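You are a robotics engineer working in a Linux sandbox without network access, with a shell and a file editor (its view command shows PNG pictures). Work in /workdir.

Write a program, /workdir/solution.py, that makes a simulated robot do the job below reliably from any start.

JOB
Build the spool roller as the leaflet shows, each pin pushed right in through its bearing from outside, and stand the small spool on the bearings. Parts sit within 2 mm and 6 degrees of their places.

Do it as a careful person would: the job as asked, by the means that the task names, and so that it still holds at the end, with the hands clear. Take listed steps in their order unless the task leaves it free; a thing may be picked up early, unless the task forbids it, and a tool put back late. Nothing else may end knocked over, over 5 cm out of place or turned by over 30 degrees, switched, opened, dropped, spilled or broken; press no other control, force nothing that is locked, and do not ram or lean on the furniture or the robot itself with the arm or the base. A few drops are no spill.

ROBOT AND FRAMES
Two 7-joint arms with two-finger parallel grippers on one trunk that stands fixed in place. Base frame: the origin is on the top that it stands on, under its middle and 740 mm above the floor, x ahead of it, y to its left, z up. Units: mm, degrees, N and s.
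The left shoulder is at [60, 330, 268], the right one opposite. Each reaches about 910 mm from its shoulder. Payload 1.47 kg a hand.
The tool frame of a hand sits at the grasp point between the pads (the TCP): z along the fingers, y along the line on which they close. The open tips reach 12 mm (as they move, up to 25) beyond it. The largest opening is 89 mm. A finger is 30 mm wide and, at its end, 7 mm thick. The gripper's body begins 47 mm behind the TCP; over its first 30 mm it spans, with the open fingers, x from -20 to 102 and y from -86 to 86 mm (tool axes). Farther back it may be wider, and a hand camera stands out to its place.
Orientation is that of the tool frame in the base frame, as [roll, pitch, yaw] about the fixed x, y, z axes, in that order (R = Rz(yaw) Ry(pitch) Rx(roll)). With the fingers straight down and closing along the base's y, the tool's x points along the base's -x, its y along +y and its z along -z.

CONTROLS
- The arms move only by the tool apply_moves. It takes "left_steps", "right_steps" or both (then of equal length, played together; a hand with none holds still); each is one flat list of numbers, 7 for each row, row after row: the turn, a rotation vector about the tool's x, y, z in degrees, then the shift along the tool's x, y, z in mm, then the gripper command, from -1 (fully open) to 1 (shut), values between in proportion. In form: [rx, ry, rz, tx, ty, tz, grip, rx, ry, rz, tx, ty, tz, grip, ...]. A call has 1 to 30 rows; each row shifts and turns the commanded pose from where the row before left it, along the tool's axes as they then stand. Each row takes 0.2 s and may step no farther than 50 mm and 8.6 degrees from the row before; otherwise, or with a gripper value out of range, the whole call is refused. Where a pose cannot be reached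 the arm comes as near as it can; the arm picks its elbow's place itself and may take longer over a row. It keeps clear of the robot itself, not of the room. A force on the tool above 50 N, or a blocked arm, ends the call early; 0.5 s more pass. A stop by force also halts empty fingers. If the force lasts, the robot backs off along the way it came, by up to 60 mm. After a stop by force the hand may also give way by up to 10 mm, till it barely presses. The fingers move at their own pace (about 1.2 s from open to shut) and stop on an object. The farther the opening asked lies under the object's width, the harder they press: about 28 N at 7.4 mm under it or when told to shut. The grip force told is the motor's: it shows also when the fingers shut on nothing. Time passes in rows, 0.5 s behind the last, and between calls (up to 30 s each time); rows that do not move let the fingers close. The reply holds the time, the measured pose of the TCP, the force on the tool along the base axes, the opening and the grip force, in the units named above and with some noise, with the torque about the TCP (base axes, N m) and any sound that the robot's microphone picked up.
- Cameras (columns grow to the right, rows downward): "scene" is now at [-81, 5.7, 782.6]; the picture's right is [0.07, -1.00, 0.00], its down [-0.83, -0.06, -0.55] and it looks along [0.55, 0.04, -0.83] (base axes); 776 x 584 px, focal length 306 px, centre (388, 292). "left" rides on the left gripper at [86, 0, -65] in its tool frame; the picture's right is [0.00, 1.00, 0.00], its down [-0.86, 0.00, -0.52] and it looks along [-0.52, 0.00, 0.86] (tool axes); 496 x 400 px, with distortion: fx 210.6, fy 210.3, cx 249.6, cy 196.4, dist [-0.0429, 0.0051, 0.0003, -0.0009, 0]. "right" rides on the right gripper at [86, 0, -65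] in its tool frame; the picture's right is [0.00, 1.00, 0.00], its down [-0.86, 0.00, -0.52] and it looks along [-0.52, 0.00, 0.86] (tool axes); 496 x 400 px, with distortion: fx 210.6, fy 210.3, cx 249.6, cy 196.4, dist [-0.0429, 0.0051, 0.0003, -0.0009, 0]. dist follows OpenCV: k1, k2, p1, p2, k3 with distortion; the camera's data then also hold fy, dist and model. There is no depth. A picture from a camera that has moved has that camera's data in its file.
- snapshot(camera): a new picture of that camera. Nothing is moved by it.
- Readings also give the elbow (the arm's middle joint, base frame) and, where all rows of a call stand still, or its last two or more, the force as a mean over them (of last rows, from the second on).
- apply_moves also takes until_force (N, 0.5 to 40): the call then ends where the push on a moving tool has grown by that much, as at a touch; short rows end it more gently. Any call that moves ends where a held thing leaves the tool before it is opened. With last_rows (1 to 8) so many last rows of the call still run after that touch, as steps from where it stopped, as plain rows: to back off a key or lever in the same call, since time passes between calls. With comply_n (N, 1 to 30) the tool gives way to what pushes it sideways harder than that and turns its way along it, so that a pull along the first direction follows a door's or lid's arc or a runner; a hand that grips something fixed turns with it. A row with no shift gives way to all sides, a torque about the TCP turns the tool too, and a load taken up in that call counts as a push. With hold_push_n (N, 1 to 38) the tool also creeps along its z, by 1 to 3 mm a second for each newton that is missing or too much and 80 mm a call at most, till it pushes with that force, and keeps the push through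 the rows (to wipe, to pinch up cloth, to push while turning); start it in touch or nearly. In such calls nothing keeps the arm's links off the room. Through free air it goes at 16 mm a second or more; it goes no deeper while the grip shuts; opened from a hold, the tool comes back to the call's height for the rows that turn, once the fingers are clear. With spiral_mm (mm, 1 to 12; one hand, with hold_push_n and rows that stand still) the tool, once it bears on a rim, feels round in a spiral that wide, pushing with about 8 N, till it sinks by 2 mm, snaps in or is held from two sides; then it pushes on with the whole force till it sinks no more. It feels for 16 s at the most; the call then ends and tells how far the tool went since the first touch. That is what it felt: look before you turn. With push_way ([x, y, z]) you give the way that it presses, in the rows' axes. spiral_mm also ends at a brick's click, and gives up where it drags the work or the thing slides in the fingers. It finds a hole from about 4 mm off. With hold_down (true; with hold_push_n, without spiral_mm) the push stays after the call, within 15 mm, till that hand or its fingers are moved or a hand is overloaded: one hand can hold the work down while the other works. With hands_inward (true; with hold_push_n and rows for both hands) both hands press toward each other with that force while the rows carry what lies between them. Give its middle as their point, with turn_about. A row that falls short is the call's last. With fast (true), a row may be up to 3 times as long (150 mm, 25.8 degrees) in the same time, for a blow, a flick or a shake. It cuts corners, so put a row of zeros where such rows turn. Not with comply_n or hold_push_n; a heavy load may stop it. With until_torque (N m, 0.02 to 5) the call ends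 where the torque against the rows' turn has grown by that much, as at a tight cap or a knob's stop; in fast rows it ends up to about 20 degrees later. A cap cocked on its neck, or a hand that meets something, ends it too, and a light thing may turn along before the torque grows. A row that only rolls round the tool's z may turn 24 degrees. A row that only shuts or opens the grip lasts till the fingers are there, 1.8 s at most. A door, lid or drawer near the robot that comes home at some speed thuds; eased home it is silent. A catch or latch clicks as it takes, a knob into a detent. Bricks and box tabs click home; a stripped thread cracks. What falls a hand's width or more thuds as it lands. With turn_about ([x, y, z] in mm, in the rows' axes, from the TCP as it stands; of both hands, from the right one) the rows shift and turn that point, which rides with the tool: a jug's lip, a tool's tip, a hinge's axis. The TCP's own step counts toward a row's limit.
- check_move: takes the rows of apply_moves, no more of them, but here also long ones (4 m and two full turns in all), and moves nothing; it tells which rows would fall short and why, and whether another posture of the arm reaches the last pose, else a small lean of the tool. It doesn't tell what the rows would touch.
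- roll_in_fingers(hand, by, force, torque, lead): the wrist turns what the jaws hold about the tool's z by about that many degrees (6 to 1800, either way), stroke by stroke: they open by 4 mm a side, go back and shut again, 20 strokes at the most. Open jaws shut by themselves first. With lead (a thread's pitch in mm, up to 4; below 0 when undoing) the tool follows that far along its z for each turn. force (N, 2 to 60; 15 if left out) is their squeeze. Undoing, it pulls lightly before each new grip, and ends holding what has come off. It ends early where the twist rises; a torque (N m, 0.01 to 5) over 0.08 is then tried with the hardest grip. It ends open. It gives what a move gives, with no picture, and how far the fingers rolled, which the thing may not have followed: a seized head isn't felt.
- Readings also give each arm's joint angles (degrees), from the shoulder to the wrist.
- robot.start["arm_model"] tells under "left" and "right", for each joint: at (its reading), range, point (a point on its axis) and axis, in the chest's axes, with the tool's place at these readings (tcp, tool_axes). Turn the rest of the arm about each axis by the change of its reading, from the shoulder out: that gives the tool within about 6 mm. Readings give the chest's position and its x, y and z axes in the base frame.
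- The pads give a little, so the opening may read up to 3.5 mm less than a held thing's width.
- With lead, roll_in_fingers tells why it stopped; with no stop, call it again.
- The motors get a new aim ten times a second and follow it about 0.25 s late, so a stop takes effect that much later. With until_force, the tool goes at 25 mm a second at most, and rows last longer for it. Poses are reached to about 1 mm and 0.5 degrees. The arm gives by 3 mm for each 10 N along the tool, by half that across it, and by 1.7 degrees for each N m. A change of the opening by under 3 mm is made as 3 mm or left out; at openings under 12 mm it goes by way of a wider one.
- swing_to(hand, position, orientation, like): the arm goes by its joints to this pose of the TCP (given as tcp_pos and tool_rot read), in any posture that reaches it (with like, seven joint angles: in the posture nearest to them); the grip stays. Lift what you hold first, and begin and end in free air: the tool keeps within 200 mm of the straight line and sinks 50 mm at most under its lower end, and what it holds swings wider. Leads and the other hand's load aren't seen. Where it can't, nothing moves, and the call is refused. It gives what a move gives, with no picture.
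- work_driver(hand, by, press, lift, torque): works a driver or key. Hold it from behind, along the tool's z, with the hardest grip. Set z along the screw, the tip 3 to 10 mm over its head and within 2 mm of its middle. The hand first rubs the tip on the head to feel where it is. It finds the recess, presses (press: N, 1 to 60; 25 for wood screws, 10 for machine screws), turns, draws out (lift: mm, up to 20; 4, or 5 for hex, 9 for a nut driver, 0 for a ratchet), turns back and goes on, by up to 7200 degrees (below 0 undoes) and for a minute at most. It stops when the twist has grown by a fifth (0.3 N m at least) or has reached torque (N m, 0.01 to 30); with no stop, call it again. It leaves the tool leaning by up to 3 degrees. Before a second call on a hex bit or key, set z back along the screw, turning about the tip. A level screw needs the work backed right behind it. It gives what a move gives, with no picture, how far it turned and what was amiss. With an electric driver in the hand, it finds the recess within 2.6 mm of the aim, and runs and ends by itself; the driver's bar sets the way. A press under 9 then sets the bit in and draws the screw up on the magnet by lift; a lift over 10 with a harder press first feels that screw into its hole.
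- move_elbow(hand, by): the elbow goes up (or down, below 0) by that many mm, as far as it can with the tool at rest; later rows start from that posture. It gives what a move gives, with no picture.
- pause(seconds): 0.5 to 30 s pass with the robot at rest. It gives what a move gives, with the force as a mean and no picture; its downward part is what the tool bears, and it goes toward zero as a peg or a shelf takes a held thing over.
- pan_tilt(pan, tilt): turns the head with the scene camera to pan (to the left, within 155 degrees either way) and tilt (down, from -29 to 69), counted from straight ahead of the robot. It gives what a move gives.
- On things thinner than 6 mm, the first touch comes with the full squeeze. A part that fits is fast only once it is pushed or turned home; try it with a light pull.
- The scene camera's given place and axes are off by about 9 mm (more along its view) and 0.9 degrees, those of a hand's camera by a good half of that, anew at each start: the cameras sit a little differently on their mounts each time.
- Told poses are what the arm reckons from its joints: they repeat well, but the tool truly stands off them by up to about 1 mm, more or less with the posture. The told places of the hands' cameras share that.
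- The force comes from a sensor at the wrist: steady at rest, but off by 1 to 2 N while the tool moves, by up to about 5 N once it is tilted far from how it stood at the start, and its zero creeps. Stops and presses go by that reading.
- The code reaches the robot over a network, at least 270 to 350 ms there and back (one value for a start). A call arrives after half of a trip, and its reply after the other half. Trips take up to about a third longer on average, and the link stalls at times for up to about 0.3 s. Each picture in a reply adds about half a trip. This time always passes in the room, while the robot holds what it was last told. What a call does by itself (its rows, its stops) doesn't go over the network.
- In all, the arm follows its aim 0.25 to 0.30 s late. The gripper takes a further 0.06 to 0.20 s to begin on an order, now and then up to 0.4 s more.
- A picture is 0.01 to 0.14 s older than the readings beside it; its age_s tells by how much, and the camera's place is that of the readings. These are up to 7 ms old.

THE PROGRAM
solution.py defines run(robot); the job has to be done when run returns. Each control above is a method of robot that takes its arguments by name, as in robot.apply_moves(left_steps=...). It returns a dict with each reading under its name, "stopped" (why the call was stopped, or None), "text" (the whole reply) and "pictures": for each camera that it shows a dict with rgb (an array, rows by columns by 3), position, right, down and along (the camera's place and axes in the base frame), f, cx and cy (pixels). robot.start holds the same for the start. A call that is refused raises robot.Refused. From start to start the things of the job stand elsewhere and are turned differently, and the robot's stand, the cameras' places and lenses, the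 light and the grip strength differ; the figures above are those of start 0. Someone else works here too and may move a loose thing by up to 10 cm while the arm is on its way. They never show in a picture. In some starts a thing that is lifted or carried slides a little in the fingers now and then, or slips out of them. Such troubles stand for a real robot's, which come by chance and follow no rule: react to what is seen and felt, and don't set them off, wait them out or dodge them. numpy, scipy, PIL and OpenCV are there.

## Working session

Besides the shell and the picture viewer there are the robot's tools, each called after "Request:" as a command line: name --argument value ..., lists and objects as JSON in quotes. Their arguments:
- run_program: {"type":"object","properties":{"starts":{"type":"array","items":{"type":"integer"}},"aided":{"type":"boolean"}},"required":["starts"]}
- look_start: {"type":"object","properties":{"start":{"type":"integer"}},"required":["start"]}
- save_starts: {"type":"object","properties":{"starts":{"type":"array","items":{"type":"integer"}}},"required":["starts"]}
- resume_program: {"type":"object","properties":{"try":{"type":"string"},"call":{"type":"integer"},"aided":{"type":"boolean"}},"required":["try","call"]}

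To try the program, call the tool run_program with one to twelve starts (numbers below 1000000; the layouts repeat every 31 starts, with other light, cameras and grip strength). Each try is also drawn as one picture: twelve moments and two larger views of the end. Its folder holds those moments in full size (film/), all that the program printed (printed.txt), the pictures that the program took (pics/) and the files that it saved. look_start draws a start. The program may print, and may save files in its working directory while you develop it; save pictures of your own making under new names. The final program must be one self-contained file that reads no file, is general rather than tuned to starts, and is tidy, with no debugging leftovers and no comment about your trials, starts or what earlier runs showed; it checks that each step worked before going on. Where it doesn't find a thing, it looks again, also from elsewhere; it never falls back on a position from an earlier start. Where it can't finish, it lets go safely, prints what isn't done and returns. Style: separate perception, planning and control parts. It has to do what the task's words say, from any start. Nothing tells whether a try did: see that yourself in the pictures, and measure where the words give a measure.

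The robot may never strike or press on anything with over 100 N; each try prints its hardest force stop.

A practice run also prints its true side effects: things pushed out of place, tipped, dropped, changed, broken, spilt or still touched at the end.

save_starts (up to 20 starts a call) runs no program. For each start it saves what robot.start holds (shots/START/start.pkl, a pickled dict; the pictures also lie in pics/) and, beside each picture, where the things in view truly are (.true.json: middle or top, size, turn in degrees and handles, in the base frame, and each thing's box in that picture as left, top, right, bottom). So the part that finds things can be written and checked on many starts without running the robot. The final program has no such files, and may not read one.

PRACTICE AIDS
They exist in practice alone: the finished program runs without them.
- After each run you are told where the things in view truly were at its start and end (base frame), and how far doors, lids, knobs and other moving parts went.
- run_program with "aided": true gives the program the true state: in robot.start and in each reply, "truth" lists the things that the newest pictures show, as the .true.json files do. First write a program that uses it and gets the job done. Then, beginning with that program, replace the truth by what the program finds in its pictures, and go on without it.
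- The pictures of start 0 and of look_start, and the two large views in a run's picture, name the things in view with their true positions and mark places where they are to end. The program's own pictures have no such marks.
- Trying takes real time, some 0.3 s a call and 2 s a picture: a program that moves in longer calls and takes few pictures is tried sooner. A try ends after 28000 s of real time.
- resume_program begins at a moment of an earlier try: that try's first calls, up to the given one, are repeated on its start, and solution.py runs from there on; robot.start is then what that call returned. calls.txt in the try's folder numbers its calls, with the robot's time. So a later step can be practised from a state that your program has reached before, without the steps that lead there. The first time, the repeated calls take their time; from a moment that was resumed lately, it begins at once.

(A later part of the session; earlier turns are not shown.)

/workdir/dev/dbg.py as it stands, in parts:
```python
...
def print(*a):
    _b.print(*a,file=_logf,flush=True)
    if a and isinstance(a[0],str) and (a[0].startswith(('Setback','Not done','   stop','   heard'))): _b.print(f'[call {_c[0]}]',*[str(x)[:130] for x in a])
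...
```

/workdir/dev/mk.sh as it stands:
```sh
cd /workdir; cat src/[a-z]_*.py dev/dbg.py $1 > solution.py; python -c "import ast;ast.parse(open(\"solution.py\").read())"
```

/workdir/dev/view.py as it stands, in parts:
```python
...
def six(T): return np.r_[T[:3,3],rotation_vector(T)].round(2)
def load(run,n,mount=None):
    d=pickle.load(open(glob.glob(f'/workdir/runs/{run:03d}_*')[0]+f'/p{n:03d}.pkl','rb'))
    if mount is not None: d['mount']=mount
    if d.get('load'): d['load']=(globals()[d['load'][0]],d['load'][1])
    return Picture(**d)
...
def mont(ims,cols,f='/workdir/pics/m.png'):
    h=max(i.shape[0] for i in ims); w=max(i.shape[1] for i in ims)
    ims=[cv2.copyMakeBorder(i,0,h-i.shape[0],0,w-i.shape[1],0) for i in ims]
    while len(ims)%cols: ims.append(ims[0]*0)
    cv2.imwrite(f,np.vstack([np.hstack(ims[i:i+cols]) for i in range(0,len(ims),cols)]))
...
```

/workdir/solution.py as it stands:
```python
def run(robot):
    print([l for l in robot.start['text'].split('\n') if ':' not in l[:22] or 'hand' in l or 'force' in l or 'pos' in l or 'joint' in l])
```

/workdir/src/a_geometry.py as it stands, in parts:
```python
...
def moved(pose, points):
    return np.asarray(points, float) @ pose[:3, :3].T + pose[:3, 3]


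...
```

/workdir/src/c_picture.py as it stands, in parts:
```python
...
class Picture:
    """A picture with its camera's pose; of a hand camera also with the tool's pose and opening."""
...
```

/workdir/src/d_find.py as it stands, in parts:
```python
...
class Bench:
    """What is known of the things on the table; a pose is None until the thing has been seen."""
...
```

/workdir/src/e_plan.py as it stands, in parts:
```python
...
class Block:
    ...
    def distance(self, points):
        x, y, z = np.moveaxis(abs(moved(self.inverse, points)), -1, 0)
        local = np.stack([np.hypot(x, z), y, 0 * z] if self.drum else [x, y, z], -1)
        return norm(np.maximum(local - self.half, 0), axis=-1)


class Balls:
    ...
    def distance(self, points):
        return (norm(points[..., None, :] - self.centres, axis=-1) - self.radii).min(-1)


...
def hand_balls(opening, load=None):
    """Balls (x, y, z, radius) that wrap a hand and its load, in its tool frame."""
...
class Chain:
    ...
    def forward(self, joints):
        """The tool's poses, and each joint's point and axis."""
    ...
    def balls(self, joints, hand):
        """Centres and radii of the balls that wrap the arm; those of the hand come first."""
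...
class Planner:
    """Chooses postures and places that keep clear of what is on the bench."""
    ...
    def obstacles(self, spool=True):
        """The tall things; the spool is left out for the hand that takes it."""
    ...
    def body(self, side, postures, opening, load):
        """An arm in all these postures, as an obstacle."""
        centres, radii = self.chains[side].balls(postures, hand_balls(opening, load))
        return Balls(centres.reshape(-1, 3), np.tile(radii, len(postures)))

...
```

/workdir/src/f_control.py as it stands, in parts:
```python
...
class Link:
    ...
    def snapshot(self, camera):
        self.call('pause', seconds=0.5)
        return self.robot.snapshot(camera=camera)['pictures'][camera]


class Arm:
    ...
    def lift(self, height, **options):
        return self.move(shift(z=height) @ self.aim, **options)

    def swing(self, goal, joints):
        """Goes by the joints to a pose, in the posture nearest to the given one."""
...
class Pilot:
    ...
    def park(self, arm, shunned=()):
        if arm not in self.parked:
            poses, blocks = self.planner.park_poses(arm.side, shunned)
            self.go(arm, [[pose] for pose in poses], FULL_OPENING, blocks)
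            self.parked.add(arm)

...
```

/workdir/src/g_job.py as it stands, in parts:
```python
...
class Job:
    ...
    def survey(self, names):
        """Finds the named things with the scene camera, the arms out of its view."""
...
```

```bash
cd /workdir; ls runs | tail -30; ls runs/030_start5; head -c 2500 runs/030_start5/printed.txt; cat dev/view.py dev/sub.py dev/h1.py; ls shots | head -40
```

```text
016_start21
017_start21
018_start21
019_start21
020_start21
021_start21
022_start21
023_start21
024_start21
025_start1
026_start21
027_start21
028_start0
028_start1
028_start2
028_start3
029_start1
030_start1
030_start10
030_start12
030_start13
030_start14
030_start2
030_start4
030_start5
030_start6
030_start7
030_start8
030_start9
031_start10
calls.txt
film
film.png
log.txt
p001.pkl
pics
printed.txt
solution.py
[call 1] Setback: the right arm finds no way to where it is needed.
[call 1] Setback: the right arm finds no way to where it is needed.
[call 1] Setback: the right arm finds no way to where it is needed.
[call 1] Setback: the right arm finds no way to where it is needed.
[call 1] Setback: the right arm finds no way to where it is needed.
[call 1] Setback: the right arm finds no way to where it is needed.
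[call 1] Setback: the right arm finds no way to where it is needed.
[call 1] Not done: too much went wrong.
import glob,sys,pickle
for _f in sorted(glob.glob('/workdir/src/[a-z]_*.py')): exec(open(_f).read())
def LOG(*a): LAST[:]=a
LAST=[]
np.set_printoptions(precision=2,suppress=True,linewidth=170)
def six(T): return np.r_[T[:3,3],rotation_vector(T)].round(2)
def load(run,n,mount=None):
    d=pickle.load(open(glob.glob(f'/workdir/runs/{run:03d}_*')[0]+f'/p{n:03d}.pkl','rb'))
    if mount is not None: d['mount']=mount
    if d.get('load'): d['load']=(globals()[d['load'][0]],d['load'][1])
    return Picture(**d)
def draw(p,items=(),sc=3,box=None,gamma=1):
    im=(255*(p.rgb[...,::-1]/255.)**gamma).astype(np.uint8)
    im=cv2.resize(im,None,fx=sc,fy=sc,interpolation=cv2.INTER_CUBIC);al=[]
    for k,(shape,T) in enumerate(items):
        P,_=shape.edge_points((inv(T)@p.pose)[:3,3],1.0);uv=p.project(moved(T,P));al.append(uv)
        for q in (uv+.5)*sc-.5: cv2.circle(im,tuple(int(x) for x in q*16),11,[(0,0,255),(255,0,255),(255,0,0),(0,255,0)][k%4],-1,cv2.LINE_AA,4)
    if box is None and al:
        uv=np.vstack(al);box=[*np.maximum(uv.min(0)-8,0),*(uv.max(0)+8)]
    if box is None: return im
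    x0,y0,x1,y1=[int(b*sc) for b in box]
    return im[y0:y1,x0:x1]
def mont(ims,cols,f='/workdir/pics/m.png'):
    h=max(i.shape[0] for i in ims); w=max(i.shape[1] for i in ims)
    ims=[cv2.copyMakeBorder(i,0,h-i.shape[0],0,w-i.shape[1],0) for i in ims]
    while len(ims)%cols: ims.append(ims[0]*0)
    cv2.imwrite(f,np.vstack([np.hstack(ims[i:i+cols]) for i in range(0,len(ims),cols)]))
def ld(run,n):
    if glob.glob(f'/workdir/runs/{run}'): run=glob.escape(run)+'/.'
    d=pickle.load(open(glob.glob(f'/workdir/runs/{run}*')[0]+f'/p{n:03d}.pkl','rb'))
    if d.get('load'): d['load']=(globals()[d['load'][0]],d['load'][1])
    return Picture(**d)
def sub(p,*pairs):
    p='/workdir/src/'+p;s=open(p).read()
    for a,b in zip(pairs[::2],pairs[1::2]):
        assert s.count(a)==1,(p,a,s.count(a))
        s=s.replace(a,b)
    open(p,'w').write(s)
exec(open('/workdir/dev/view.py').read())
import re
H=[]
for d in sorted(glob.glob('runs/030_*')):
    for l in open(d+'/log.txt'):
        m=re.match(r'\s+\[p(\d+)\] held pin',l)
        if m: H.append((d[5:]+'/',int(m.group(1))))
def ldd(r,n): return ld(r.rstrip('/')+'/../'+r.rstrip('/'),n) if 0 else ldx(r,n)
def ldx(r,n):
    d=pickle.load(open(f'/workdir/runs/{r}/p{n:03d}.pkl','rb'))
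    if d.get('load'): d['load']=(globals()[d['load'][0]],d['load'][1])
    return Picture(**d)
if __name__=='__main__':
  ims=[]
  for r,n in H[::6][:8]:
    p=ldx(r,n);T=p.tool@p.load[1];c=p.project(moved(T,[[4,0,0]]))[0]
    box=[c[0]-20,c[1]-34,c[0]+20,c[1]+34]
    ims+=[draw(p,[],8,box,0.7),draw(p,[(PIN,T)],8,box,0.7)]
    print(r,n,six(p.load[1]))
  mont(ims[:12],6)
0
1
10
104
11
12
13
14
15
16
17
18
19
2
20
21
22
23
24
25
26
27
28
29
3
30
4
42
5
6
7
73
8
9
```

```bash
cd /workdir; cat > dev/r1.py <<'E'
exec(open('/workdir/dev/view.py').read())
for s in sorted(map(int,os.listdir('shots'))) if (os:=__import__('os')) else []:
    st=pickle.load(open(f'shots/{s}/start.pkl','rb'))
    b=Bench(); b.survey(Picture(st['pictures']['scene']),['leaflet'])
    pl=Planner(st,b); out=[]
    for side in OWN_SIDE:
        ch=pl.chains[side]; j=np.array(st[f'{side}_joint angles']); o='left' if side=='right' else 'right'
        other=pl.body(o,np.array(st[f'{o}_joint angles'])[None],89,None)
        blocks=pl.obstacles()+[other]
        c,r=ch.balls(j[None],hand_balls(89))
        g=[round(float((bl.distance(c)-r).min())) for bl in blocks]+[round(float((ch.pedestal.distance(c)-r)[:,:14].min())), round(float(2.5*np.minimum(j-ch.limits[:,0],ch.limits[:,1]-j).min()))]
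        out.append((side,np.round(st[f'{side}_tcp_pos']).tolist(),g))
    print(s,b.leaflet is not None,out)
E
python dev/r1.py
```

```text
0 True [('left', [386.0, 68.0, 311.0], [156, 32, 298, 276, 82]), ('right', [665.0, -330.0, 216.0], [185, 325, 298, 431, 33])]
1 True [('left', [387.0, 63.0, 330.0], [156, 56, 298, 286, 84]), ('right', [665.0, -330.0, 216.0], [185, 310, 298, 431, 33])]
2 True [('left', [462.0, 22.0, 284.0], [150, 37, 214, 354, 84]), ('right', [397.0, -358.0, 275.0], [81, 38, 214, 169, 55])]
3 True [('left', [455.0, 86.0, 267.0], [151, 79, 199, 305, 66]), ('right', [427.0, -272.0, 349.0], [223, 170, 199, 227, 95])]
4 True [('left', [462.0, 25.0, 320.0], [150, 77, 185, 359, 83]), ('right', [349.0, -304.0, 340.0], [199, 117, 185, 154, 93])]
5 True [('left', [460.0, -54.0, 222.0], [152, 63, 228, 404, 102]), ('right', [466.0, -455.0, 245.0], [152, -11, 228, 254, 26])]
6 True [('left', [497.0, 109.0, 278.0], [147, 15, 268, 328, 55]), ('right', [549.0, -330.0, 278.0], [246, 400, 268, 318, 56])]
7 True [('left', [462.0, 25.0, 311.0], [152, 80, 167, 357, 82]), ('right', [361.0, -290.0, 326.0], [196, 162, 167, 157, 89])]
8 True [('left', [458.0, 70.0, 257.0], [151, 42, 187, 316, 70]), ('right', [376.0, -270.0, 313.0], [199, 121, 187, 167, 90])]
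9 True [('left', [463.0, 19.0, 292.0], [150, 129, 261, 358, 84]), ('right', [665.0, -330.0, 216.0], [193, 234, 261, 430, 47])]
10 True [('left', [376.0, 108.0, 314.0], [160, 73, 322, 243, 78]), ('right', [550.0, -331.0, 217.0], [247, 422, 322, 314, 66])]
11 True [('left', [534.0, 17.0, 287.0], [147, 94, 224, 412, 85]), ('right', [349.0, -304.0, 341.0], [182, 77, 224, 154, 73])]
12 True [('left', [458.0, 61.0, 222.0], [150, 39, 288, 322, 74]), ('right', [665.0, -330.0, 222.0], [185, 310, 288, 430, 32])]
13 True [('left', [460.0, -44.0, 222.0], [153, 87, 170, 398, 100]), ('right', [258.0, -295.0, 268.0], [175, 54, 170, 41, 74])]
14 True [('left', [387.0, 65.0, 306.0], [157, 69, 301, 277, 84]), ('right', [665.0, -331.0, 216.0], [194, 276, 301, 430, 47])]
15 True [('left', [387.0, 57.0, 308.0], [157, 49, 229, 284, 85]), ('right', [417.0, -340.0, 258.0], [193, 116, 229, 184, 64])]
16 True [('left', [510.0, -17.0, 245.0], [149, 35, 200, 412, 91]), ('right', [340.0, -314.0, 318.0], [199, 129, 200, 132, 98])]
17 True [('left', [390.0, 36.0, 337.0], [160, 92, 282, 309, 91]), ('right', [412.0, -436.0, 252.0], [158, -15, 282, 198, 34])]
18 True [('left', [387.0, 61.0, 330.0], [156, 51, 298, 287, 84]), ('right', [665.0, -330.0, 216.0], [185, 26, 298, 430, 33])]
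19 True [('left', [527.0, 33.0, 300.0], [148, 23, 158, 398, 84]), ('right', [390.0, -247.0, 278.0], [202, 135, 158, 175, 92])]
20 True [('left', [390.0, -36.0, 330.0], [163, 97, 179, 361, 108]), ('right', [386.0, -389.0, 344.0], [117, -14, 179, 190, 50])]
21 True [('left', [463.0, 12.0, 281.0], [150, 69, 300, 361, 86]), ('right', [415.0, -489.0, 292.0], [166, 14, 300, 230, 51])]
22 True [('left', [517.0, 12.0, 253.0], [147, 25, 285, 399, 88]), ('right', [231.0, -316.0, 334.0], [184, 79, 285, 78, 100])]
23 True [('left', [390.0, -35.0, 275.0], [163, 139, 200, 350, 108]), ('right', [420.0, -407.0, 280.0], [187, 87, 200, 201, 42])]
24 True [('left', [390.0, 33.0, 280.0], [154, 78, 261, 297, 90]), ('right', [401.0, -403.0, 307.0], [99, -2, 261, 190, 65])]
25 True [('left', [425.0, 183.0, 249.0], [159, 109, 256, 227, 52]), ('right', [394.0, -243.0, 293.0], [204, 197, 256, 184, 92])]
26 True [('left', [380.0, 95.0, 347.0], [163, 112, 322, 266, 82]), ('right', [484.0, -433.0, 321.0], [198, 94, 322, 279, 39])]
27 True [('left', [379.0, 98.0, 290.0], [165, 120, 179, 245, 82]), ('right', [387.0, -254.0, 311.0], [201, 146, 179, 181, 91])]
28 True [('left', [385.0, 70.0, 333.0], [167, 133, 172, 281, 88]), ('right', [432.0, -267.0, 286.0], [223, 186, 172, 212, 98])]
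29 True [('left', [390.0, 41.0, 337.0], [157, 90, 286, 305, 89]), ('right', [665.0, -330.0, 216.0], [186, 276, 286, 430, 34])]
30 True [('left', [463.0, -1.0, 266.0], [152, 86, 263, 369, 89]), ('right', [498.0, -434.0, 310.0], [170, -9, 263, 288, 24])]
42 True [('left', [461.0, 28.0, 338.0], [151, 80, 188, 362, 81]), ('right', [422.0, -313.0, 247.0], [211, 91, 188, 188, 90])]
73 True [('left', [528.0, 6.0, 258.0], [147, 61, 226, 411, 88]), ('right', [343.0, -311.0, 336.0], [181, 75, 226, 145, 73])]
104 True [('left', [462.0, 26.0, 320.0], [151, 70, 197, 359, 82]), ('right', [398.0, -336.0, 328.0], [202, 95, 197, 187, 78])]
```

```bash
cd /workdir; cat > dev/r2.py <<'E'
exec(open('/workdir/dev/view.py').read())
for s in (5,17,20,24,30,21):
    st=pickle.load(open(f'shots/{s}/start.pkl','rb'))
    b=Bench(); b.survey(Picture(st['pictures']['scene']),['leaflet'])
    pl=Planner(st,b); side='right'
    ch=pl.chains[side]; j=np.array(st[f'{side}_joint angles'])
    c,r=ch.balls(j[None],hand_balls(89))
    d=pl.obstacles()[1].distance(c)[0]-r
    print(s,six(b.leaflet),j,st['right_elbow'],d.argmin(),c[0,d.argmin()],d.round())
E
python dev/r2.py
```

```text
5 [173.71 -17.08   0.     0.     0.    89.55] [ -4.1  -9.4 -12.3 124.1  -2.2  65.1 164.7] [61.9, -341.0, 565.1] 14 [  65.88 -245.32  268.1 ] [380. 391. 321. 325. 405. 333. 375. 355. 372. 388. 404. 419. 310. 343. -11.  20.  69. 127. 188. 257. 248. 264. 301. 355.]
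17 [196.62 -17.08   0.     0.     0.    88.66] [-23.3 -20.7   5.9 133.5   2.3  67.2 161.3] [12.0, -302.9, 561.1] 14 [  93.68 -252.06  267.9 ] [324. 335. 260. 264. 348. 271. 316. 294. 311. 328. 345. 363. 253. 285. -15.  19.  70. 132. 196. 261. 236. 235. 259. 304.]
20 [198.92 -48.25   0.     0.     0.    97.61] [-46.2 -33.1  26.  124.4  14.   85.9 155.2] [-7.2, -227.1, 538.9] 14 [ 121.34 -271.06  267.9 ] [262. 272. 215. 221. 286. 231. 264. 248. 269. 296. 326. 354. 201. 241. -14.  20.  70. 133. 197. 256. 238. 239. 265. 311.]
24 [208.54 -35.42   0.     0.     0.    98.5 ] [-59.2 -33.2  36.2 127.6  19.1  80.9 149.1] [23.0, -207.0, 536.1] 14 [ 132.91 -286.58  268.1 ] [270. 279. 212. 216. 291. 224. 262. 243. 262. 285. 311. 337. 198. 234.  -2.  20.  67. 129. 192. 244. 223. 220. 243. 288.]
30 [206.25 -29.92   0.     0.     0.    90.45] [-26.4  -5.9  12.4 109.8   1.3  76.  165.6] [84.1, -329.0, 564.8] 14 [  97.64 -253.98  268.2 ] [380. 391. 330. 336. 405. 345. 380. 363. 379. 397. 416. 436. 311. 348.  -9.  20.  69. 129. 191. 251. 251. 275. 319. 377.]
21 [210.83 -29.     0.     0.     0.    97.02] [-30.3 -17.6   5.5 124.3   1.7  73.2 154.4] [29.0, -306.1, 562.9] 14 [ 102.83 -256.83  268.  ] [346. 355. 274. 274. 366. 277. 327. 302. 320. 338. 359. 380. 270. 298.  14.  44.  91. 151. 213. 273. 252. 254. 280. 326.]
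```

View /workdir/runs/030_start5/film.png

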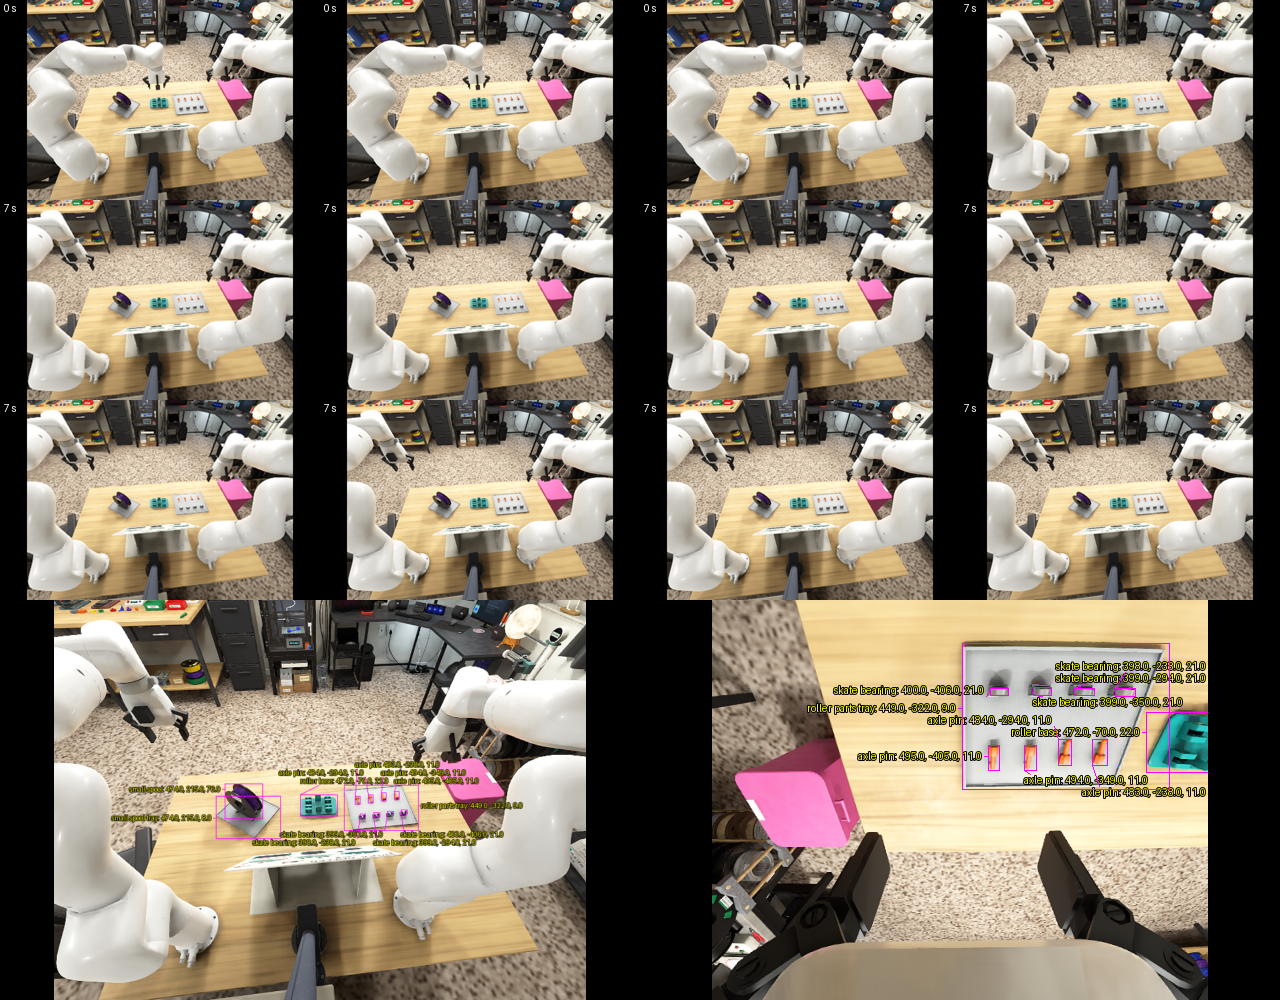

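```bash
cd /workdir; cat shots/5/pics/000_scene.true.json | head -c 1500; echo; cat > dev/r3.py <<'E'
exec(open('/workdir/dev/view.py').read())
import json,os
for s in sorted(map(int,os.listdir('shots'))):
    st=pickle.load(open(f'shots/{s}/start.pkl','rb'))
    b=Bench(); b.survey(Picture(st['pictures']['scene']),['leaflet'])
    pl=Planner(st,b); out=[]
    for side in OWN_SIDE:
        ch=pl.chains[side]
        top=moved(b.leaflet,[(x,53.5,264) for x in np.linspace(-210,210,85)])
        d=norm((top-ch.points[0])[:,:2],axis=1); k=d.argmin(); w=top[k]-ch.points[0]
        out+= [side,round(d[k]),round(np.degrees(np.arctan2(w[1],w[0]))),st[f'{side}_joint angles'][0]]
    print(s,six(b.leaflet)[[0,1,5]],*out)
E
python dev/r3.py
```

```text
{"time_s": 0.0, "things": [{"name": "roller base", "centre": [472.0, -70.0, 22.0], "size": [150.0, 86.0, 44.0], "yaw": 87.0, "tilt": 0, "foot_top_z": [0.0, 44.0], "box": [359, 284, 413, 315]}, {"name": "skate bearing", "centre": [400.0, -406.0, 21.0], "size": [22.0, 22.0, 7.0], "yaw": 90.0, "tilt": 90, "foot_top_z": [10.0, 32.0], "box": [506, 306, 515, 312]}, {"name": "axle pin", "centre": [495.0, -405.0, 11.0], "size": [15.0, 15.0, 38.0], "yaw": 90.0, "tilt": 90, "foot_top_z": [4.0, 19.0], "box": [496, 279, 503, 291]}, {"name": "skate bearing", "centre": [399.0, -350.0, 21.0], "size": [22.0, 22.0, 7.0], "yaw": 90.0, "tilt": 90, "foot_top_z": [10.0, 32.0], "box": [486, 308, 495, 314]}, {"name": "axle pin", "centre": [494.0, -349.0, 11.0], "size": [15.0, 15.0, 38.0], "yaw": 90.0, "tilt": 90, "foot_top_z": [4.0, 19.0], "box": [477, 281, 484, 293]}, {"name": "skate bearing", "centre": [399.0, -294.0, 21.0], "size": [22.0, 22.0, 7.0], "yaw": 90.0, "tilt": 90, "foot_top_z": [10.0, 32.0], "box": [466, 310, 475, 316]}, {"name": "axle pin",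 "centre": [484.0, -294.0, 11.0], "size": [15.0, 15.0, 38.0], "yaw": 90.0, "tilt": 90, "foot_top_z": [4.0, 19.0], "box": [458, 284, 465, 296]}, {"name": "skate bearing", "centre": [398.0, -238.0, 21.0], "size": [22.0, 22.0, 7.0], "yaw": 90.0, "tilt": 90, "foot_top_z": [10.0, 32.0], "box": [446, 312, 454, 317]}, {"name": "axle pin", "centre": [483.0, -238.0, 11.0], "size": [15.0, 15.0, 38.0], "yaw": 90.0, "tilt": 90, "foot_top_z": [4.0, 19.0], "box"
0 [225.04 282.21  51.64] left 106 -38 34.1 right 481 91 -38.1
1 [254.83 249.67  44.18] left 140 -46 34.5 right 472 89 -38.1
2 [201.21  29.67  95.52] left 118 -55 23.8 right 181 53 -55.2
3 [220.    20.04  90.15] left 146 -43 26.9 right 176 53 88.6
4 [198.92  13.17  83.89] left 149 -43 23.8 right 154 66 71.8
5 [173.71 -17.08  89.55] left 150 -66 35.3 right 119 60 -4.1
6 [227.79 243.25  45.08] left 127 -44 13.4 right 463 92 103.9
7 [217.71  50.29  88.95] left 128 -32 27.8 right 199 60 69.6
8 [182.87  13.17  91.34] left 126 -59 27.6 right 152 61 71.7
9 [271.33 219.42  79.1 ] left 175 -10 25.4 right 373 71 -44.1
10 [261.25 260.67  48.36] left 143 -41 39.8 right 470 87 105.1
11 [287.38 -93.17  43.58] left 410 -47 13.5 right 136 74 59.9
12 [241.08 265.71  51.64] left 128 -37 23.5 right 464 89 -38.0
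13 [208.54 -30.83  94.32] left 175 -63 34.9 right 140 38 54.1
14 [220.46 229.5   54.63] left 135 -35 36.2 right 419 91 -44.2
15 [178.29  22.33  90.45] left 117 -57 35.5 right 157 65 67.9
16 [185.17 -13.87  97.61] left 150 -73 23.0 right 142 45 72.2
17 [196.62 -17.08  88.66] left 162 -57 39.7 right 130 53 -23.3
18 [201.21  22.33  96.42] left 123 -58 34.6 right 177 51 -38.1
19 [190.21  34.25  88.36] left 118 -46 5.1 right 171 66 74.0
20 [198.92 -48.25  97.61] left 187 -72 43.2 right 132 30 -46.2
21 [210.83 -29.    97.02] left 173 -65 25.7 right 151 35 -30.3
22 [168.67 -23.5   91.94] left 153 -72 13.1 right 113 57 60.8
23 [210.83 -21.21  79.4 ] left 192 -45 42.8 right 127 62 63.1
24 [208.54 -35.42  98.5 ] left 178 -69 32.5 right 149 32 -59.2
25 [240.62 138.29  91.64] left 121 1 38.4 right 289 63 75.2
26 [226.87  75.96  87.47] left 130 -19 42.5 right 224 62 -60.4
27 [222.29  28.75  82.98] left 160 -33 44.6 right 178 62 73.7
28 [245.21  50.29  88.06] left 155 -26 46.6 right 213 54 88.2
29 [245.67 242.33  58.21] left 151 -33 36.2 right 423 86 -38.5
30 [206.25 -29.92  90.45] left 176 -59 29.3 right 130 44 -26.4
42 [275.92 -97.75  44.77] left 402 -45 26.0 right 126 77 80.3
73 [ 289.67 -102.33   40.  ] left 425 -50 14.3 right 138 76 59.0
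104 [280.5  -86.29  44.77] left 397 -45 26.0 right 138 76 74.1
```

```bash
cd /workdir; python - <<'E'
import json
for s in (5,22,15):
    for t in json.load(open(f'shots/{s}/pics/000_scene.true.json'))['things']:
        if t['name'] not in('skate bearing','axle pin'): print(s,t)
E
cat > /tmp/probe.py <<'E'

def run(robot):
    j=Job(robot); j.bench.survey(Picture(robot.start['pictures']['scene']),['leaflet'])
    j.pilot.park(j.arms['left'])
    a=j.arms['right']; ch=j.planner.chains['right']
    a.lift(100)
    def to(q):
        q=np.array(q,float); a.swing(ch.forward(q[None])[0][0],q); _b.print(a.joints, a.link.reply['stopped'])
    to([30,-10,0,100,0,90,150])
    for q in (0,-20,-40,-60,-75):
        to([q,-10,0,100,0,90,150])
        robot.snapshot(camera='scene')
E
sh dev/mk.sh /tmp/probe.py
```

```text
5 {'name': 'roller base', 'centre': [472.0, -70.0, 22.0], 'size': [150.0, 86.0, 44.0], 'yaw': 87.0, 'tilt': 0, 'foot_top_z': [0.0, 44.0], 'box': [359, 284, 413, 315]}
5 {'name': 'small spool', 'centre': [474.0, 215.0, 76.0], 'size': [140.0, 140.0, 46.0], 'yaw': 54.0, 'tilt': 90, 'foot_top_z': [6.0, 146.0], 'box': [249, 268, 304, 319]}
5 {'name': 'roller parts tray', 'centre': [449.0, -322.0, 9.0], 'size': [260.0, 200.0, 19.0], 'yaw': 90.0, 'tilt': 0, 'foot_top_z': [0.0, 19.0], 'box': [423, 270, 531, 336]}
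5 {'name': 'leaflet', 'centre': [181.0, -31.0, 133.0], 'size': [420.0, 193.0, 265.0], 'yaw': 90.0, 'tilt': 0, 'foot_top_z': [0.0, 265.0], 'box': [247, 358, 509, 460]}
5 {'name': 'small spool tray', 'centre': [474.0, 215.0, 8.0], 'size': [200.0, 160.0, 15.0], 'yaw': 54.0, 'tilt': 0, 'foot_top_z': [0.0, 15.0], 'box': [236, 286, 330, 348]}
22 {'name': 'roller base', 'centre': [445.0, -80.0, 22.0], 'size': [150.0, 86.0, 44.0], 'yaw': 97.0, 'tilt': 0, 'foot_top_z': [0.0, 44.0], 'box': [377, 292, 432, 325]}
22 {'name': 'small spool', 'centre': [481.0, 258.0, 76.0], 'size': [140.0, 140.0, 46.0], 'yaw': 68.0, 'tilt': 90, 'foot_top_z': [6.0, 146.0], 'box': [255, 266, 310, 312]}
22 {'name': 'small spool tray', 'centre': [481.0, 258.0, 8.0], 'size': [200.0, 160.0, 15.0], 'yaw': 68.0, 'tilt': 0, 'foot_top_z': [0.0, 15.0], 'box': [244, 285, 332, 337]}
22 {'name': 'leaflet', 'centre': [179.0, -23.0, 133.0], 'size': [420.0, 193.0, 265.0], 'yaw': 92.0, 'tilt': 0, 'foot_top_z': [0.0, 265.0], 'box': [267, 358, 517, 454]}
22 {'name': 'roller parts tray', 'centre': [449.0, -323.0, 9.0], 'size': [260.0, 200.0, 19.0], 'yaw': 90.0, 'tilt': 0, 'foot_top_z': [0.0, 19.0], 'box': [438, 275, 541, 337]}
15 {'name': 'roller base', 'centre': [479.0, 38.0, 22.0], 'size': [150.0, 86.0, 44.0], 'yaw': 82.0, 'tilt': 0, 'foot_top_z': [0.0, 44.0], 'box': [358, 277, 418, 313]}
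15 {'name': 'small spool', 'centre': [447.0, 357.0, 76.0], 'size': [140.0, 140.0, 46.0], 'yaw': 86.0, 'tilt': 90, 'foot_top_z': [6.0, 146.0], 'box': [226, 259, 290, 309]}
15 {'name': 'roller parts tray', 'centre': [443.0, -212.0, 9.0], 'size': [260.0, 200.0, 19.0], 'yaw': 94.0, 'tilt': 0, 'foot_top_z': [0.0, 19.0], 'box': [431, 279, 545, 347]}
15 {'name': 'leaflet', 'centre': [191.0, 28.0, 133.0], 'size': [420.0, 193.0, 265.0], 'yaw': 90.0, 'tilt': 0, 'foot_top_z': [0.0, 265.0], 'box': [246, 359, 522, 455]}
15 {'name': 'small spool tray', 'centre': [447.0, 357.0, 8.0], 'size': [200.0, 160.0, 15.0], 'yaw': 86.0, 'tilt': 0, 'foot_top_z': [0.0, 15.0], 'box': [218, 278, 311, 332]}
```

Request:
run_program --starts '[22,5]'

```text
start 22: the program ran to its end; ended at 26 s after 13 calls; force stops 0; side effects: none; picture: runs/032_start22/film.png
truly, at the start (base frame, mm): roller base middle [445.0, -80.0, 22.0], turned 97.0 degrees; skate bearing middle [399.0, -406.0, 21.0], turned 90.0 degrees; axle pin middle [494.0, -407.0, 11.0], turned 90.0 degrees; skate bearing middle [399.0, -350.0, 21.0], turned 90.0 degrees; axle pin middle [494.0, -351.0, 11.0], turned 90.0 degrees; skate bearing middle [399.0, -294.0, 21.0], turned 90.0 degrees; axle pin middle [484.0, -295.0, 11.0], turned 90.0 degrees; skate bearing middle [400.0, -238.0, 21.0], turned 90.0 degrees; axle pin middle [485.0, -239.0, 11.0], turned 90.0 degrees; small spool middle [481.0, 258.0, 76.0], turned 68.0 degrees; small spool tray middle [481.0, 258.0, 8.0], turned 68.0 degrees; leaflet middle [179.0, -23.0, 133.0], turned 92.0 degrees; roller parts tray middle [449.0, -323.0, 9.0], turned 90.0 degrees
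truly, at the end (base frame, mm): roller base middle [445.0, -80.0, 22.0], turned 97.0 degrees; skate bearing middle [399.0, -406.0, 21.0], turned 90.0 degrees; axle pin middle [494.0, -407.0, 11.0], turned 90.0 degrees; skate bearing middle [399.0, -350.0, 21.0], turned 90.0 degrees; axle pin middle [494.0, -351.0, 11.0], turned 90.0 degrees; skate bearing middle [399.0, -294.0, 21.0], turned 90.0 degrees; axle pin middle [484.0, -295.0, 11.0], turned 90.0 degrees; skate bearing middle [400.0, -238.0, 21.0], turned 90.0 degrees; axle pin middle [485.0, -239.0, 11.0], turned 90.0 degrees; small spool middle [481.0, 258.0, 76.0], turned 68.0 degrees; small spool tray middle [481.0, 258.0, 8.0], turned 68.0 degrees
[ 26.  -10.1   3.6 100.1   0.5  89.8 149.5] None
[  0.9 -10.1  -0.5 100.1  -0.3  89.9 150.4] None
[-19.2 -10.   -0.8 100.    0.1  90.  149.8] None
[-38.4 -10.   -1.2 100.   -0.2  90.  150.1] None
[-57.7  -9.8  -2.   99.7  -0.2  90.3 150.3] None
[-72.2  -9.8  -2.3  99.8  -0.5  90.2 150.6] None

start 5: the program ran to its end; ended at 23 s after 13 calls; force stops 0; side effects: none; picture: runs/032_start5/film.png
truly, at the start (base frame, mm): roller base middle [472.0, -70.0, 22.0], turned 87.0 degrees; skate bearing middle [400.0, -406.0, 21.0], turned 90.0 degrees; axle pin middle [495.0, -405.0, 11.0], turned 90.0 degrees; skate bearing middle [399.0, -350.0, 21.0], turned 90.0 degrees; axle pin middle [494.0, -349.0, 11.0], turned 90.0 degrees; skate bearing middle [399.0, -294.0, 21.0], turned 90.0 degrees; axle pin middle [484.0, -294.0, 11.0], turned 90.0 degrees; skate bearing middle [398.0, -238.0, 21.0], turned 90.0 degrees; axle pin middle [483.0, -238.0, 11.0], turned 90.0 degrees; small spool middle [474.0, 215.0, 76.0], turned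 54.0 degrees; roller parts tray middle [449.0, -322.0, 9.0], turned 90.0 degrees; leaflet middle [181.0, -31.0, 133.0], turned 90.0 degrees; small spool tray middle [474.0, 215.0, 8.0], turned 54.0 degrees
truly, at the end (base frame, mm): roller base middle [472.0, -70.0, 22.0], turned 87.0 degrees; skate bearing middle [400.0, -406.0, 21.0], turned 90.0 degrees; axle pin middle [495.0, -405.0, 11.0], turned 90.0 degrees; skate bearing middle [399.0, -350.0, 21.0], turned 90.0 degrees; axle pin middle [494.0, -349.0, 11.0], turned 90.0 degrees; skate bearing middle [399.0, -294.0, 21.0], turned 90.0 degrees; axle pin middle [484.0, -294.0, 11.0], turned 90.0 degrees; skate bearing middle [398.0, -238.0, 21.0], turned 90.0 degrees; axle pin middle [483.0, -238.0, 11.0], turned 90.0 degrees; small spool middle [474.0, 215.0, 76.0], turned 54.0 degrees; small spool tray middle [474.0, 215.0, 8.0], turned 54.0 degrees
[ 27.8 -10.2   1.9 100.2   0.2  89.8 149.7] None
[ -0.9  -9.9   0.9  99.9   0.2  90.3 150. ] None
[-19.6  -9.9  -0.4  99.9   0.1  90.3 150.1] None
[-39.3 -10.1  -0.5 100.1   0.   90.1 150.1] None
[-59.2 -10.   -0.7 100.    0.   90.1 150. ] None
[-73.3  -9.9  -1.5  99.9  -0.2  90.1 150.3] None
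```

```bash
cd /workdir; ls runs/032_start22/pics runs/032_start22/film; python - <<'E'
import cv2,glob,numpy as np
rows=[]
for s in (22,5):
    f=sorted(glob.glob(f'runs/032_start{s}/pics/*scene.png'))
    rows.append(np.hstack([cv2.resize(cv2.imread(x)[300:560,420:720],None,fx=1.3,fy=1.3) for x in (f[0],f[-4],f[-3],f[-1])]))
cv2.imwrite('pics/m.png',np.vstack(rows))
E
```

```text
runs/032_start22/film:
00_0s.png
01_6s.png
02_6s.png
03_14s.png
04_17s.png
05_19s.png
06_19s.png
07_21s.png
08_23s.png
09_26s.png
10_26s.png
11_26s.png

runs/032_start22/pics:
000_left.json
000_left.png
000_right.json
000_right.png
000_scene.json
000_scene.png
007_scene.json
007_scene.png
009_scene.json
009_scene.png
011_scene.json
011_scene.png
013_scene.json
013_scene.png
015_scene.json
015_scene.png
```

View /workdir/pics/m.png

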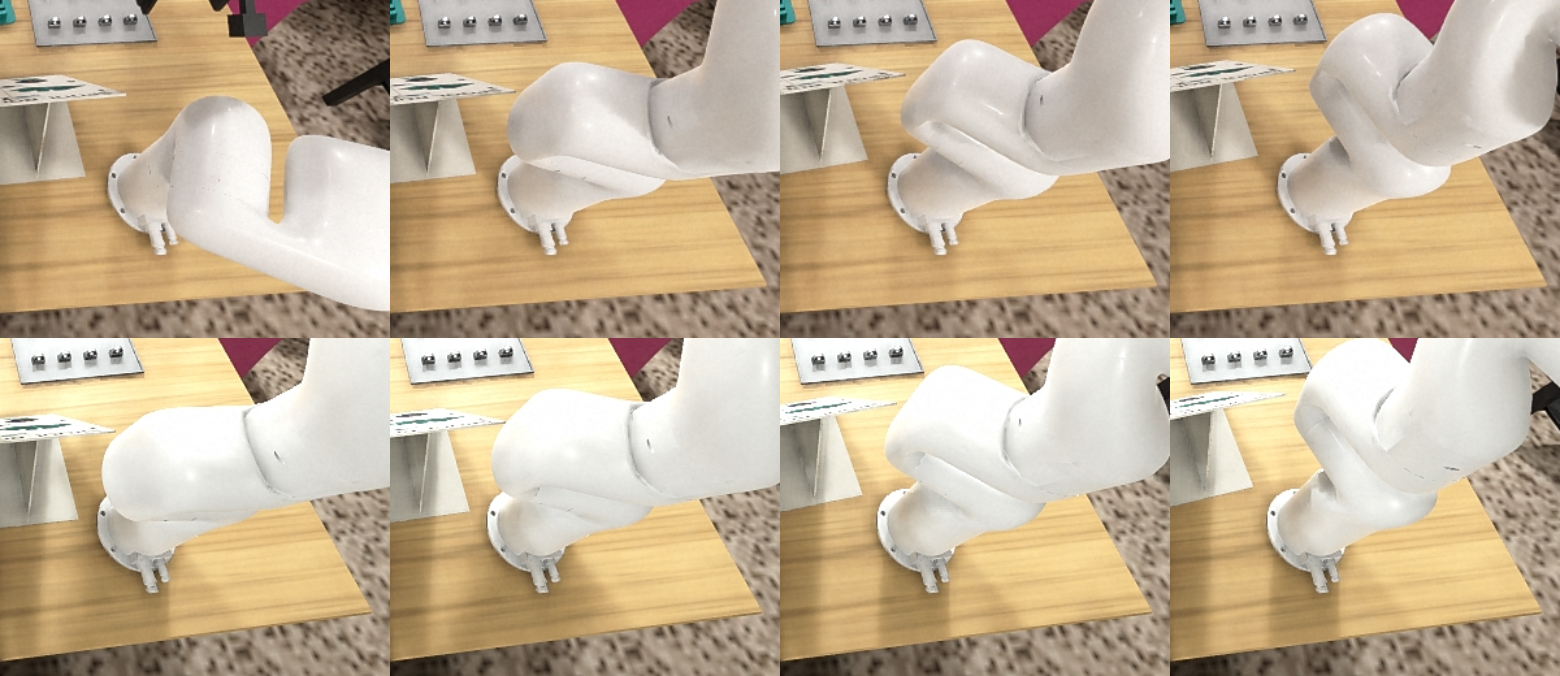

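```bash
cd /workdir; for s in 4 9 12 14 10; do echo "--- $s"; grep -n -E "^==|Setback|stop " runs/030_start$s/log.txt | grep -B1 -E "Setback|stop " | cut -c1-130 | head -24; done; grep -n -B28 "out of reach" runs/030_start12/log.txt | cut -c1-170 | head -40
```

```text
--- 4
50:== fetch_bearing [] t 100.0 call 56
60:   stop 70 stopped (right hand): the held thing left the tool; the commanded pose is now the measured one
62:Setback: the right arm did not swing through: stopped (right hand): the held thing left the tool; the commanded pose is now the
--
72:== fetch_bearing [] t 127.7 call 73
82:   stop 87 stopped (right hand): the held thing left the tool; the commanded pose is now the measured one
84:Setback: the right arm did not swing through: stopped (right hand): the held thing left the tool; the commanded pose is now the
--
115:== fetch_bearing [] t 201.0 call 118
122:Setback: no bearing is found.
--
132:== fetch_bearing [] t 210.2 call 124
139:Setback: no bearing is found.
--
149:== fetch_bearing [] t 219.9 call 130
156:Setback: no bearing is found.
--
166:== fetch_bearing [] t 229.6 call 136
173:Setback: no bearing is found.
--
183:== fetch_bearing [] t 239.4 call 142
190:Setback: no bearing is found.
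--- 9
209:== fit_pin [(-1, 1)] t 459.6 call 266
211:   stop 268 stopped (left hand): the held thing left the tool; the commanded pose is now the measured one
213:Setback: the left arm did not swing through: stopped (left hand): the held thing left the tool; the commanded pose is now the 
--
271:== fit_pin [(1, 1)] t 589.9 call 333
290:Setback: the pin does not go into its hole.
--
303:== fit_pin [(1, 1)] t 667.9 call 381
322:Setback: the pin does not go into its hole.
--
335:== fit_pin [(1, 1)] t 743.9 call 429
354:Setback: the pin does not go into its hole.
--
356:== inspect [] t 810.8 call 471
358:Setback: the right hand did not get there: out of reach.
--
371:== fit_pin [(1, 1)] t 821.7 call 478
390:Setback: the pin does not go into its hole.
--
402:== fit_pin [(1, 1)] t 899.7 call 526
421:Setback: the pin does not go into its hole.
--- 12
50:== fetch_bearing [] t 92.5 call 55
60:   stop 68 stopped in row 2 (right hand): the held thing left the tool; the commanded pose is now the measured one
61:Setback: the right hand did not get there: stopped in row 2 (right hand): the held thing left the tool; the commanded pose is n
--
150:== fit_pin [(-1, -1)] t 285.2 call 174
176:   stop 214 stopped in row 3 (left hand): the force on the tool passed its limit at 51 N (the readings are from after the stop
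--
222:== inspect [] t 441.4 call 271
224:Setback: the left hand did not get there: out of reach.
--
226:== inspect [] t 442.7 call 272
229:Setback: the right hand did not get there: out of reach.
--
251:== fit_pin [(-1, 1)] t 477.9 call 291
270:   stop 326 stopped in row 2 (right hand): the force on the tool passed its limit at 50 N (the readings are from after the sto
--- 14
81:== fetch_bearing [] t 153.4 call 95
93:   stop 110 stopped in row 4 (left hand): the held thing left the tool; the commanded pose is now the measured one
94:Setback: the left hand did not get there: stopped in row 4 (left hand): the held thing left the tool; the commanded pose is now
--
170:== inspect [] t 344.9 call 203
172:Setback: the left hand did not get there: out of reach.
--
275:== fit_pin [(1, 1)] t 568.5 call 323
297:   stop 358 stopped in row 3 (right hand): the arm was blocked; the commanded pose is now the measured one
--- 10
150:== inspect [] t 340.9 call 197
152:Setback: the left hand did not get there: out of reach.
--
154:== inspect [] t 342.6 call 198
157:Setback: the right hand did not get there: out of reach.
--
172:== fetch_pin [] t 356.2 call 206
176:Setback: the pin is not where it was.
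196-   [p36] pin fit 0.89 [ 286.07 -127.25   11.5     0.      0.    132.71]
197-== fit_pin [(1, -1)] t 378.7 call 232
198-   [p36] route right [ 476.28  -22.18   95.6  -128.44  125.76   -0.04] [ 36.52  18.64  -0.04 116.25   0.04  44.87 125.25] [40 40]
199-   [p37] BASE_KIND 0.81 0.88 [434.86  59.14  -0.49  -0.04  -0.2    1.21]
200-   [p37] route left [473.39 122.16  92.89 113.85 116.21 -21.96] [ 34.61   7.81 -13.88 134.93  40.38  35.53  79.23] [ 0 40]
201-   [p38] BASE_KIND 0.82 0.81 [434.1   59.44  -0.35   0.12   0.14   1.1 ]
202-   [p38] held pin 0.86 [ 1.93 -0.06 -0.43  0.   -3.91  0.2 ]
203-   [p38] pin in 0 0 12.64 [11.8  -0.33 -0.23  0.14  0.22  0.19] [0.8  0.18 0.  ]
204-   [p38] press 0.67 17.59 [ 40.3 -64.3  25.5] [40.6 33.3 26. ] [ 0.  1. -0.] [ 0. -0. -1.]
205-   [p38] press 2.25 12.32 [ 40.7 -61.4  25.8] [41.3 31.  26.3] [0. 0. 0.] [ 1.  2. -0.]
206-   [p38] press 5.68 11.75 [ 40.  -61.3  25.8] [40.5 30.4 26.3] [ 0. -4.  0.] [2. 5. 0.]
207-   [p38] press 9.84 11.54 [ 40.7 -61.3  25.5] [40.6 30.2 26.2] [-0. -8.  1.] [ 1. 10.  2.]
208-   [p38] press 14.93 11.21 [ 41.2 -61.1  25. ] [40.7 30.1 26.3] [ -0. -11.   1.] [-1. 15.  3.]
209-   [p38] press 17.62 10.98 [ 41.1 -61.2  25. ] [40.7 29.8 26.3] [  0. -15.  -0.] [ 1. 17.  3.]
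210-   [p38] press 23.02 10.52 [ 41.3 -61.1  25. ] [40.9 29.4 26.2] [  1. -19.   0.] [-1. 23.  5.]
211-   [p38] press 24.42 5.84 [ 40.9 -58.4  25.6] [40.6 27.5 26.1] [  0. -21.   1.] [-0. 24.  3.]
212-   [p38] press 27.00 2.93 [ 40.5 -56.7  25.8] [40.8 26.2 26.1] [ -0. -22.   1.] [-0. 27.  4.]
213-   [p38] press 32.25 2.77 [ 40.5 -56.6  25.7] [40.8 26.1 26.2] [ -2. -27.   2.] [-3. 32.  6.]
214-   [p38] press 35.59 2.74 [ 40.4 -56.6  25.7] [40.8 26.1 26.2] [ -2. -31.   3.] [-1. 35.  4.]
215-   [p38] press 38.71 2.43 [ 40.1 -56.5  25.6] [40.8 26.  26.1] [ -2. -34.   2.] [-2. 38.  5.]
216-   [p38] press 4.85 -0.68 [ 40.6 -55.2  26. ] [40.6 24.1 26.2] [ 1. -4.  0.] [-1.  5. -1.]
217-   [p38] press 9.16 -0.88 [ 40.7 -55.1  25.8] [40.8 24.  26.3] [-0. -8.  2.] [-2.  9. -0.]
218-   [p38] press 13.96 -0.94 [ 40.7 -55.   25.8] [40.8 24.1 26.2] [ -2. -12.   2.] [-2. 14.  3.]
219-   [p38] press 18.90 -1.03 [ 40.8 -55.   25.8] [41.  24.  26.3] [ -2. -17.   4.] [-3. 18.  4.]
220-   [p38] press 23.30 -1.32 [ 41.1 -54.8  25.8] [41.  23.9 26.3] [ -2. -21.   4.] [-4. 23.  4.]
221-   [p38] press 28.20 -1.34 [ 41.3 -54.8  25.7] [41.1 23.9 26.2] [ -2. -26.   5.] [-4. 27.  5.]
222-== inspect [] t 441.4 call 271
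223-   [p38] route left [540. 380. 340. 180.   0.   0.] [ 76.18  10.12 -88.71  97.43  10.2   82.45 -13.85] [40  0]
224:Setback: the left hand did not get there: out of reach.
225-== recover [] t 442.7 call 272
226-== inspect [] t 442.7 call 272
227-   [p38] route left [540. 380. 340. 180.   0.   0.] [ 76.18  10.12 -88.71  97.43  10.2   82.45 -13.85] [0 0]
228-   [p38] route right [404.11  58.87 115.   179.99   1.72   0.  ] [ 48.54  17.13  -0.05 114.72   0.02  48.15  47.38] [40  0]
229:Setback: the right hand did not get there: out of reach.
```

```bash
cd /workdir; grep -n -E "^==|\[p[0-9]+\] (pocket|teal)" runs/030_start4/log.txt | sed -n 20,75p | cut -c1-80 | awk '{printf "%s | ", $0} NR%4==0{print ""}'; cat > dev/v3.py <<'E'
exec(open('/workdir/dev/view.py').read())
ims=[]
for a in sys.argv[2:]:
    r,n=a.split(':')[:2]; d=pickle.load(open(f'/workdir/runs/{r}/p{int(n):03d}.pkl','rb'))
    im=d['data']['rgb'][...,::-1]
    if a.count(':')>1:
        x0,y0,x1,y1=map(int,a.split(':')[2].split(','));im=im[y0:y1,x0:x1]
    s=760/im.shape[1]*2/int(sys.argv[1])
    ims.append(cv2.resize(im,None,fx=s,fy=s,interpolation=cv2.INTER_CUBIC))
mont(ims,int(sys.argv[1]))
E
python dev/v3.py 2 030_start4:23 030_start4:24
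```

```text
45:   [p10] teal in slot (-1, -1) 0.00 | 46:   [p10] teal in slot (-1, 1) 1.00 | 47:   [p10] teal in slot (1, -1) 1.00 | 48:   [p10] teal in slot (1, 1) 1.00 | 
49:== fit_bearing [(-1, 1)] t 100.0 call 56 | 50:== fetch_bearing [] t 100.0 call 56 | 53:   [p11] pocket 0.63 | 54:   [p11] pocket 0.30 | 
55:   [p11] pocket 0.32 | 56:   [p11] pocket 0.28 | 63:== recover [] t 123.5 call 70 | 64:== inspect [] t 123.5 call 70 | 
67:   [p13] teal in slot (-1, -1) 0.01 | 68:   [p13] teal in slot (-1, 1) 1.00 | 69:   [p13] teal in slot (1, -1) 1.00 | 70:   [p13] teal in slot (1, 1) 1.00 | 
71:== fit_bearing [(-1, 1)] t 127.7 call 73 | 72:== fetch_bearing [] t 127.7 call 73 | 75:   [p14] pocket 0.64 | 76:   [p14] pocket 0.61 | 
77:   [p14] pocket 0.28 | 78:   [p14] pocket 0.28 | 85:== recover [] t 152.5 call 87 | 86:== inspect [] t 152.5 call 87 | 
89:   [p16] teal in slot (-1, -1) 0.00 | 90:   [p16] teal in slot (-1, 1) 1.00 | 91:   [p16] teal in slot (1, -1) 1.00 | 92:   [p16] teal in slot (1, 1) 1.00 | 
93:== fit_bearing [(-1, 1)] t 155.5 call 90 | 94:== fetch_bearing [] t 155.5 call 90 | 97:   [p17] pocket 0.63 | 98:   [p17] pocket 0.59 | 
99:   [p17] pocket 0.57 | 100:   [p17] pocket 0.29 | 107:== inspect [] t 198.4 call 115 | 110:   [p21] teal in slot (-1, -1) 0.01 | 
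111:   [p21] teal in slot (-1, 1) 0.00 | 112:   [p21] teal in slot (1, -1) 1.00 | 113:   [p21] teal in slot (1, 1) 1.00 | 114:== fit_bearing [(1, -1)] t 201.0 call 118 | 
115:== fetch_bearing [] t 201.0 call 118 | 118:   [p22] pocket 0.64 | 119:   [p22] pocket 0.59 | 120:   [p22] pocket 0.56 | 
121:   [p22] pocket 0.56 | 123:== recover [] t 205.4 call 121 | 124:== inspect [] t 205.4 call 121 | 127:   [p23] teal in slot (-1, -1) 0.00 | 
128:   [p23] teal in slot (-1, 1) 0.00 | 129:   [p23] teal in slot (1, -1) 1.00 | 130:   [p23] teal in slot (1, 1) 1.00 | 131:== fit_bearing [(1, -1)] t 210.2 call 124 | 
132:== fetch_bearing [] t 210.2 call 124 | 135:   [p24] pocket 0.62 | 136:   [p24] pocket 0.61 | 137:   [p24] pocket 0.56 | 
```

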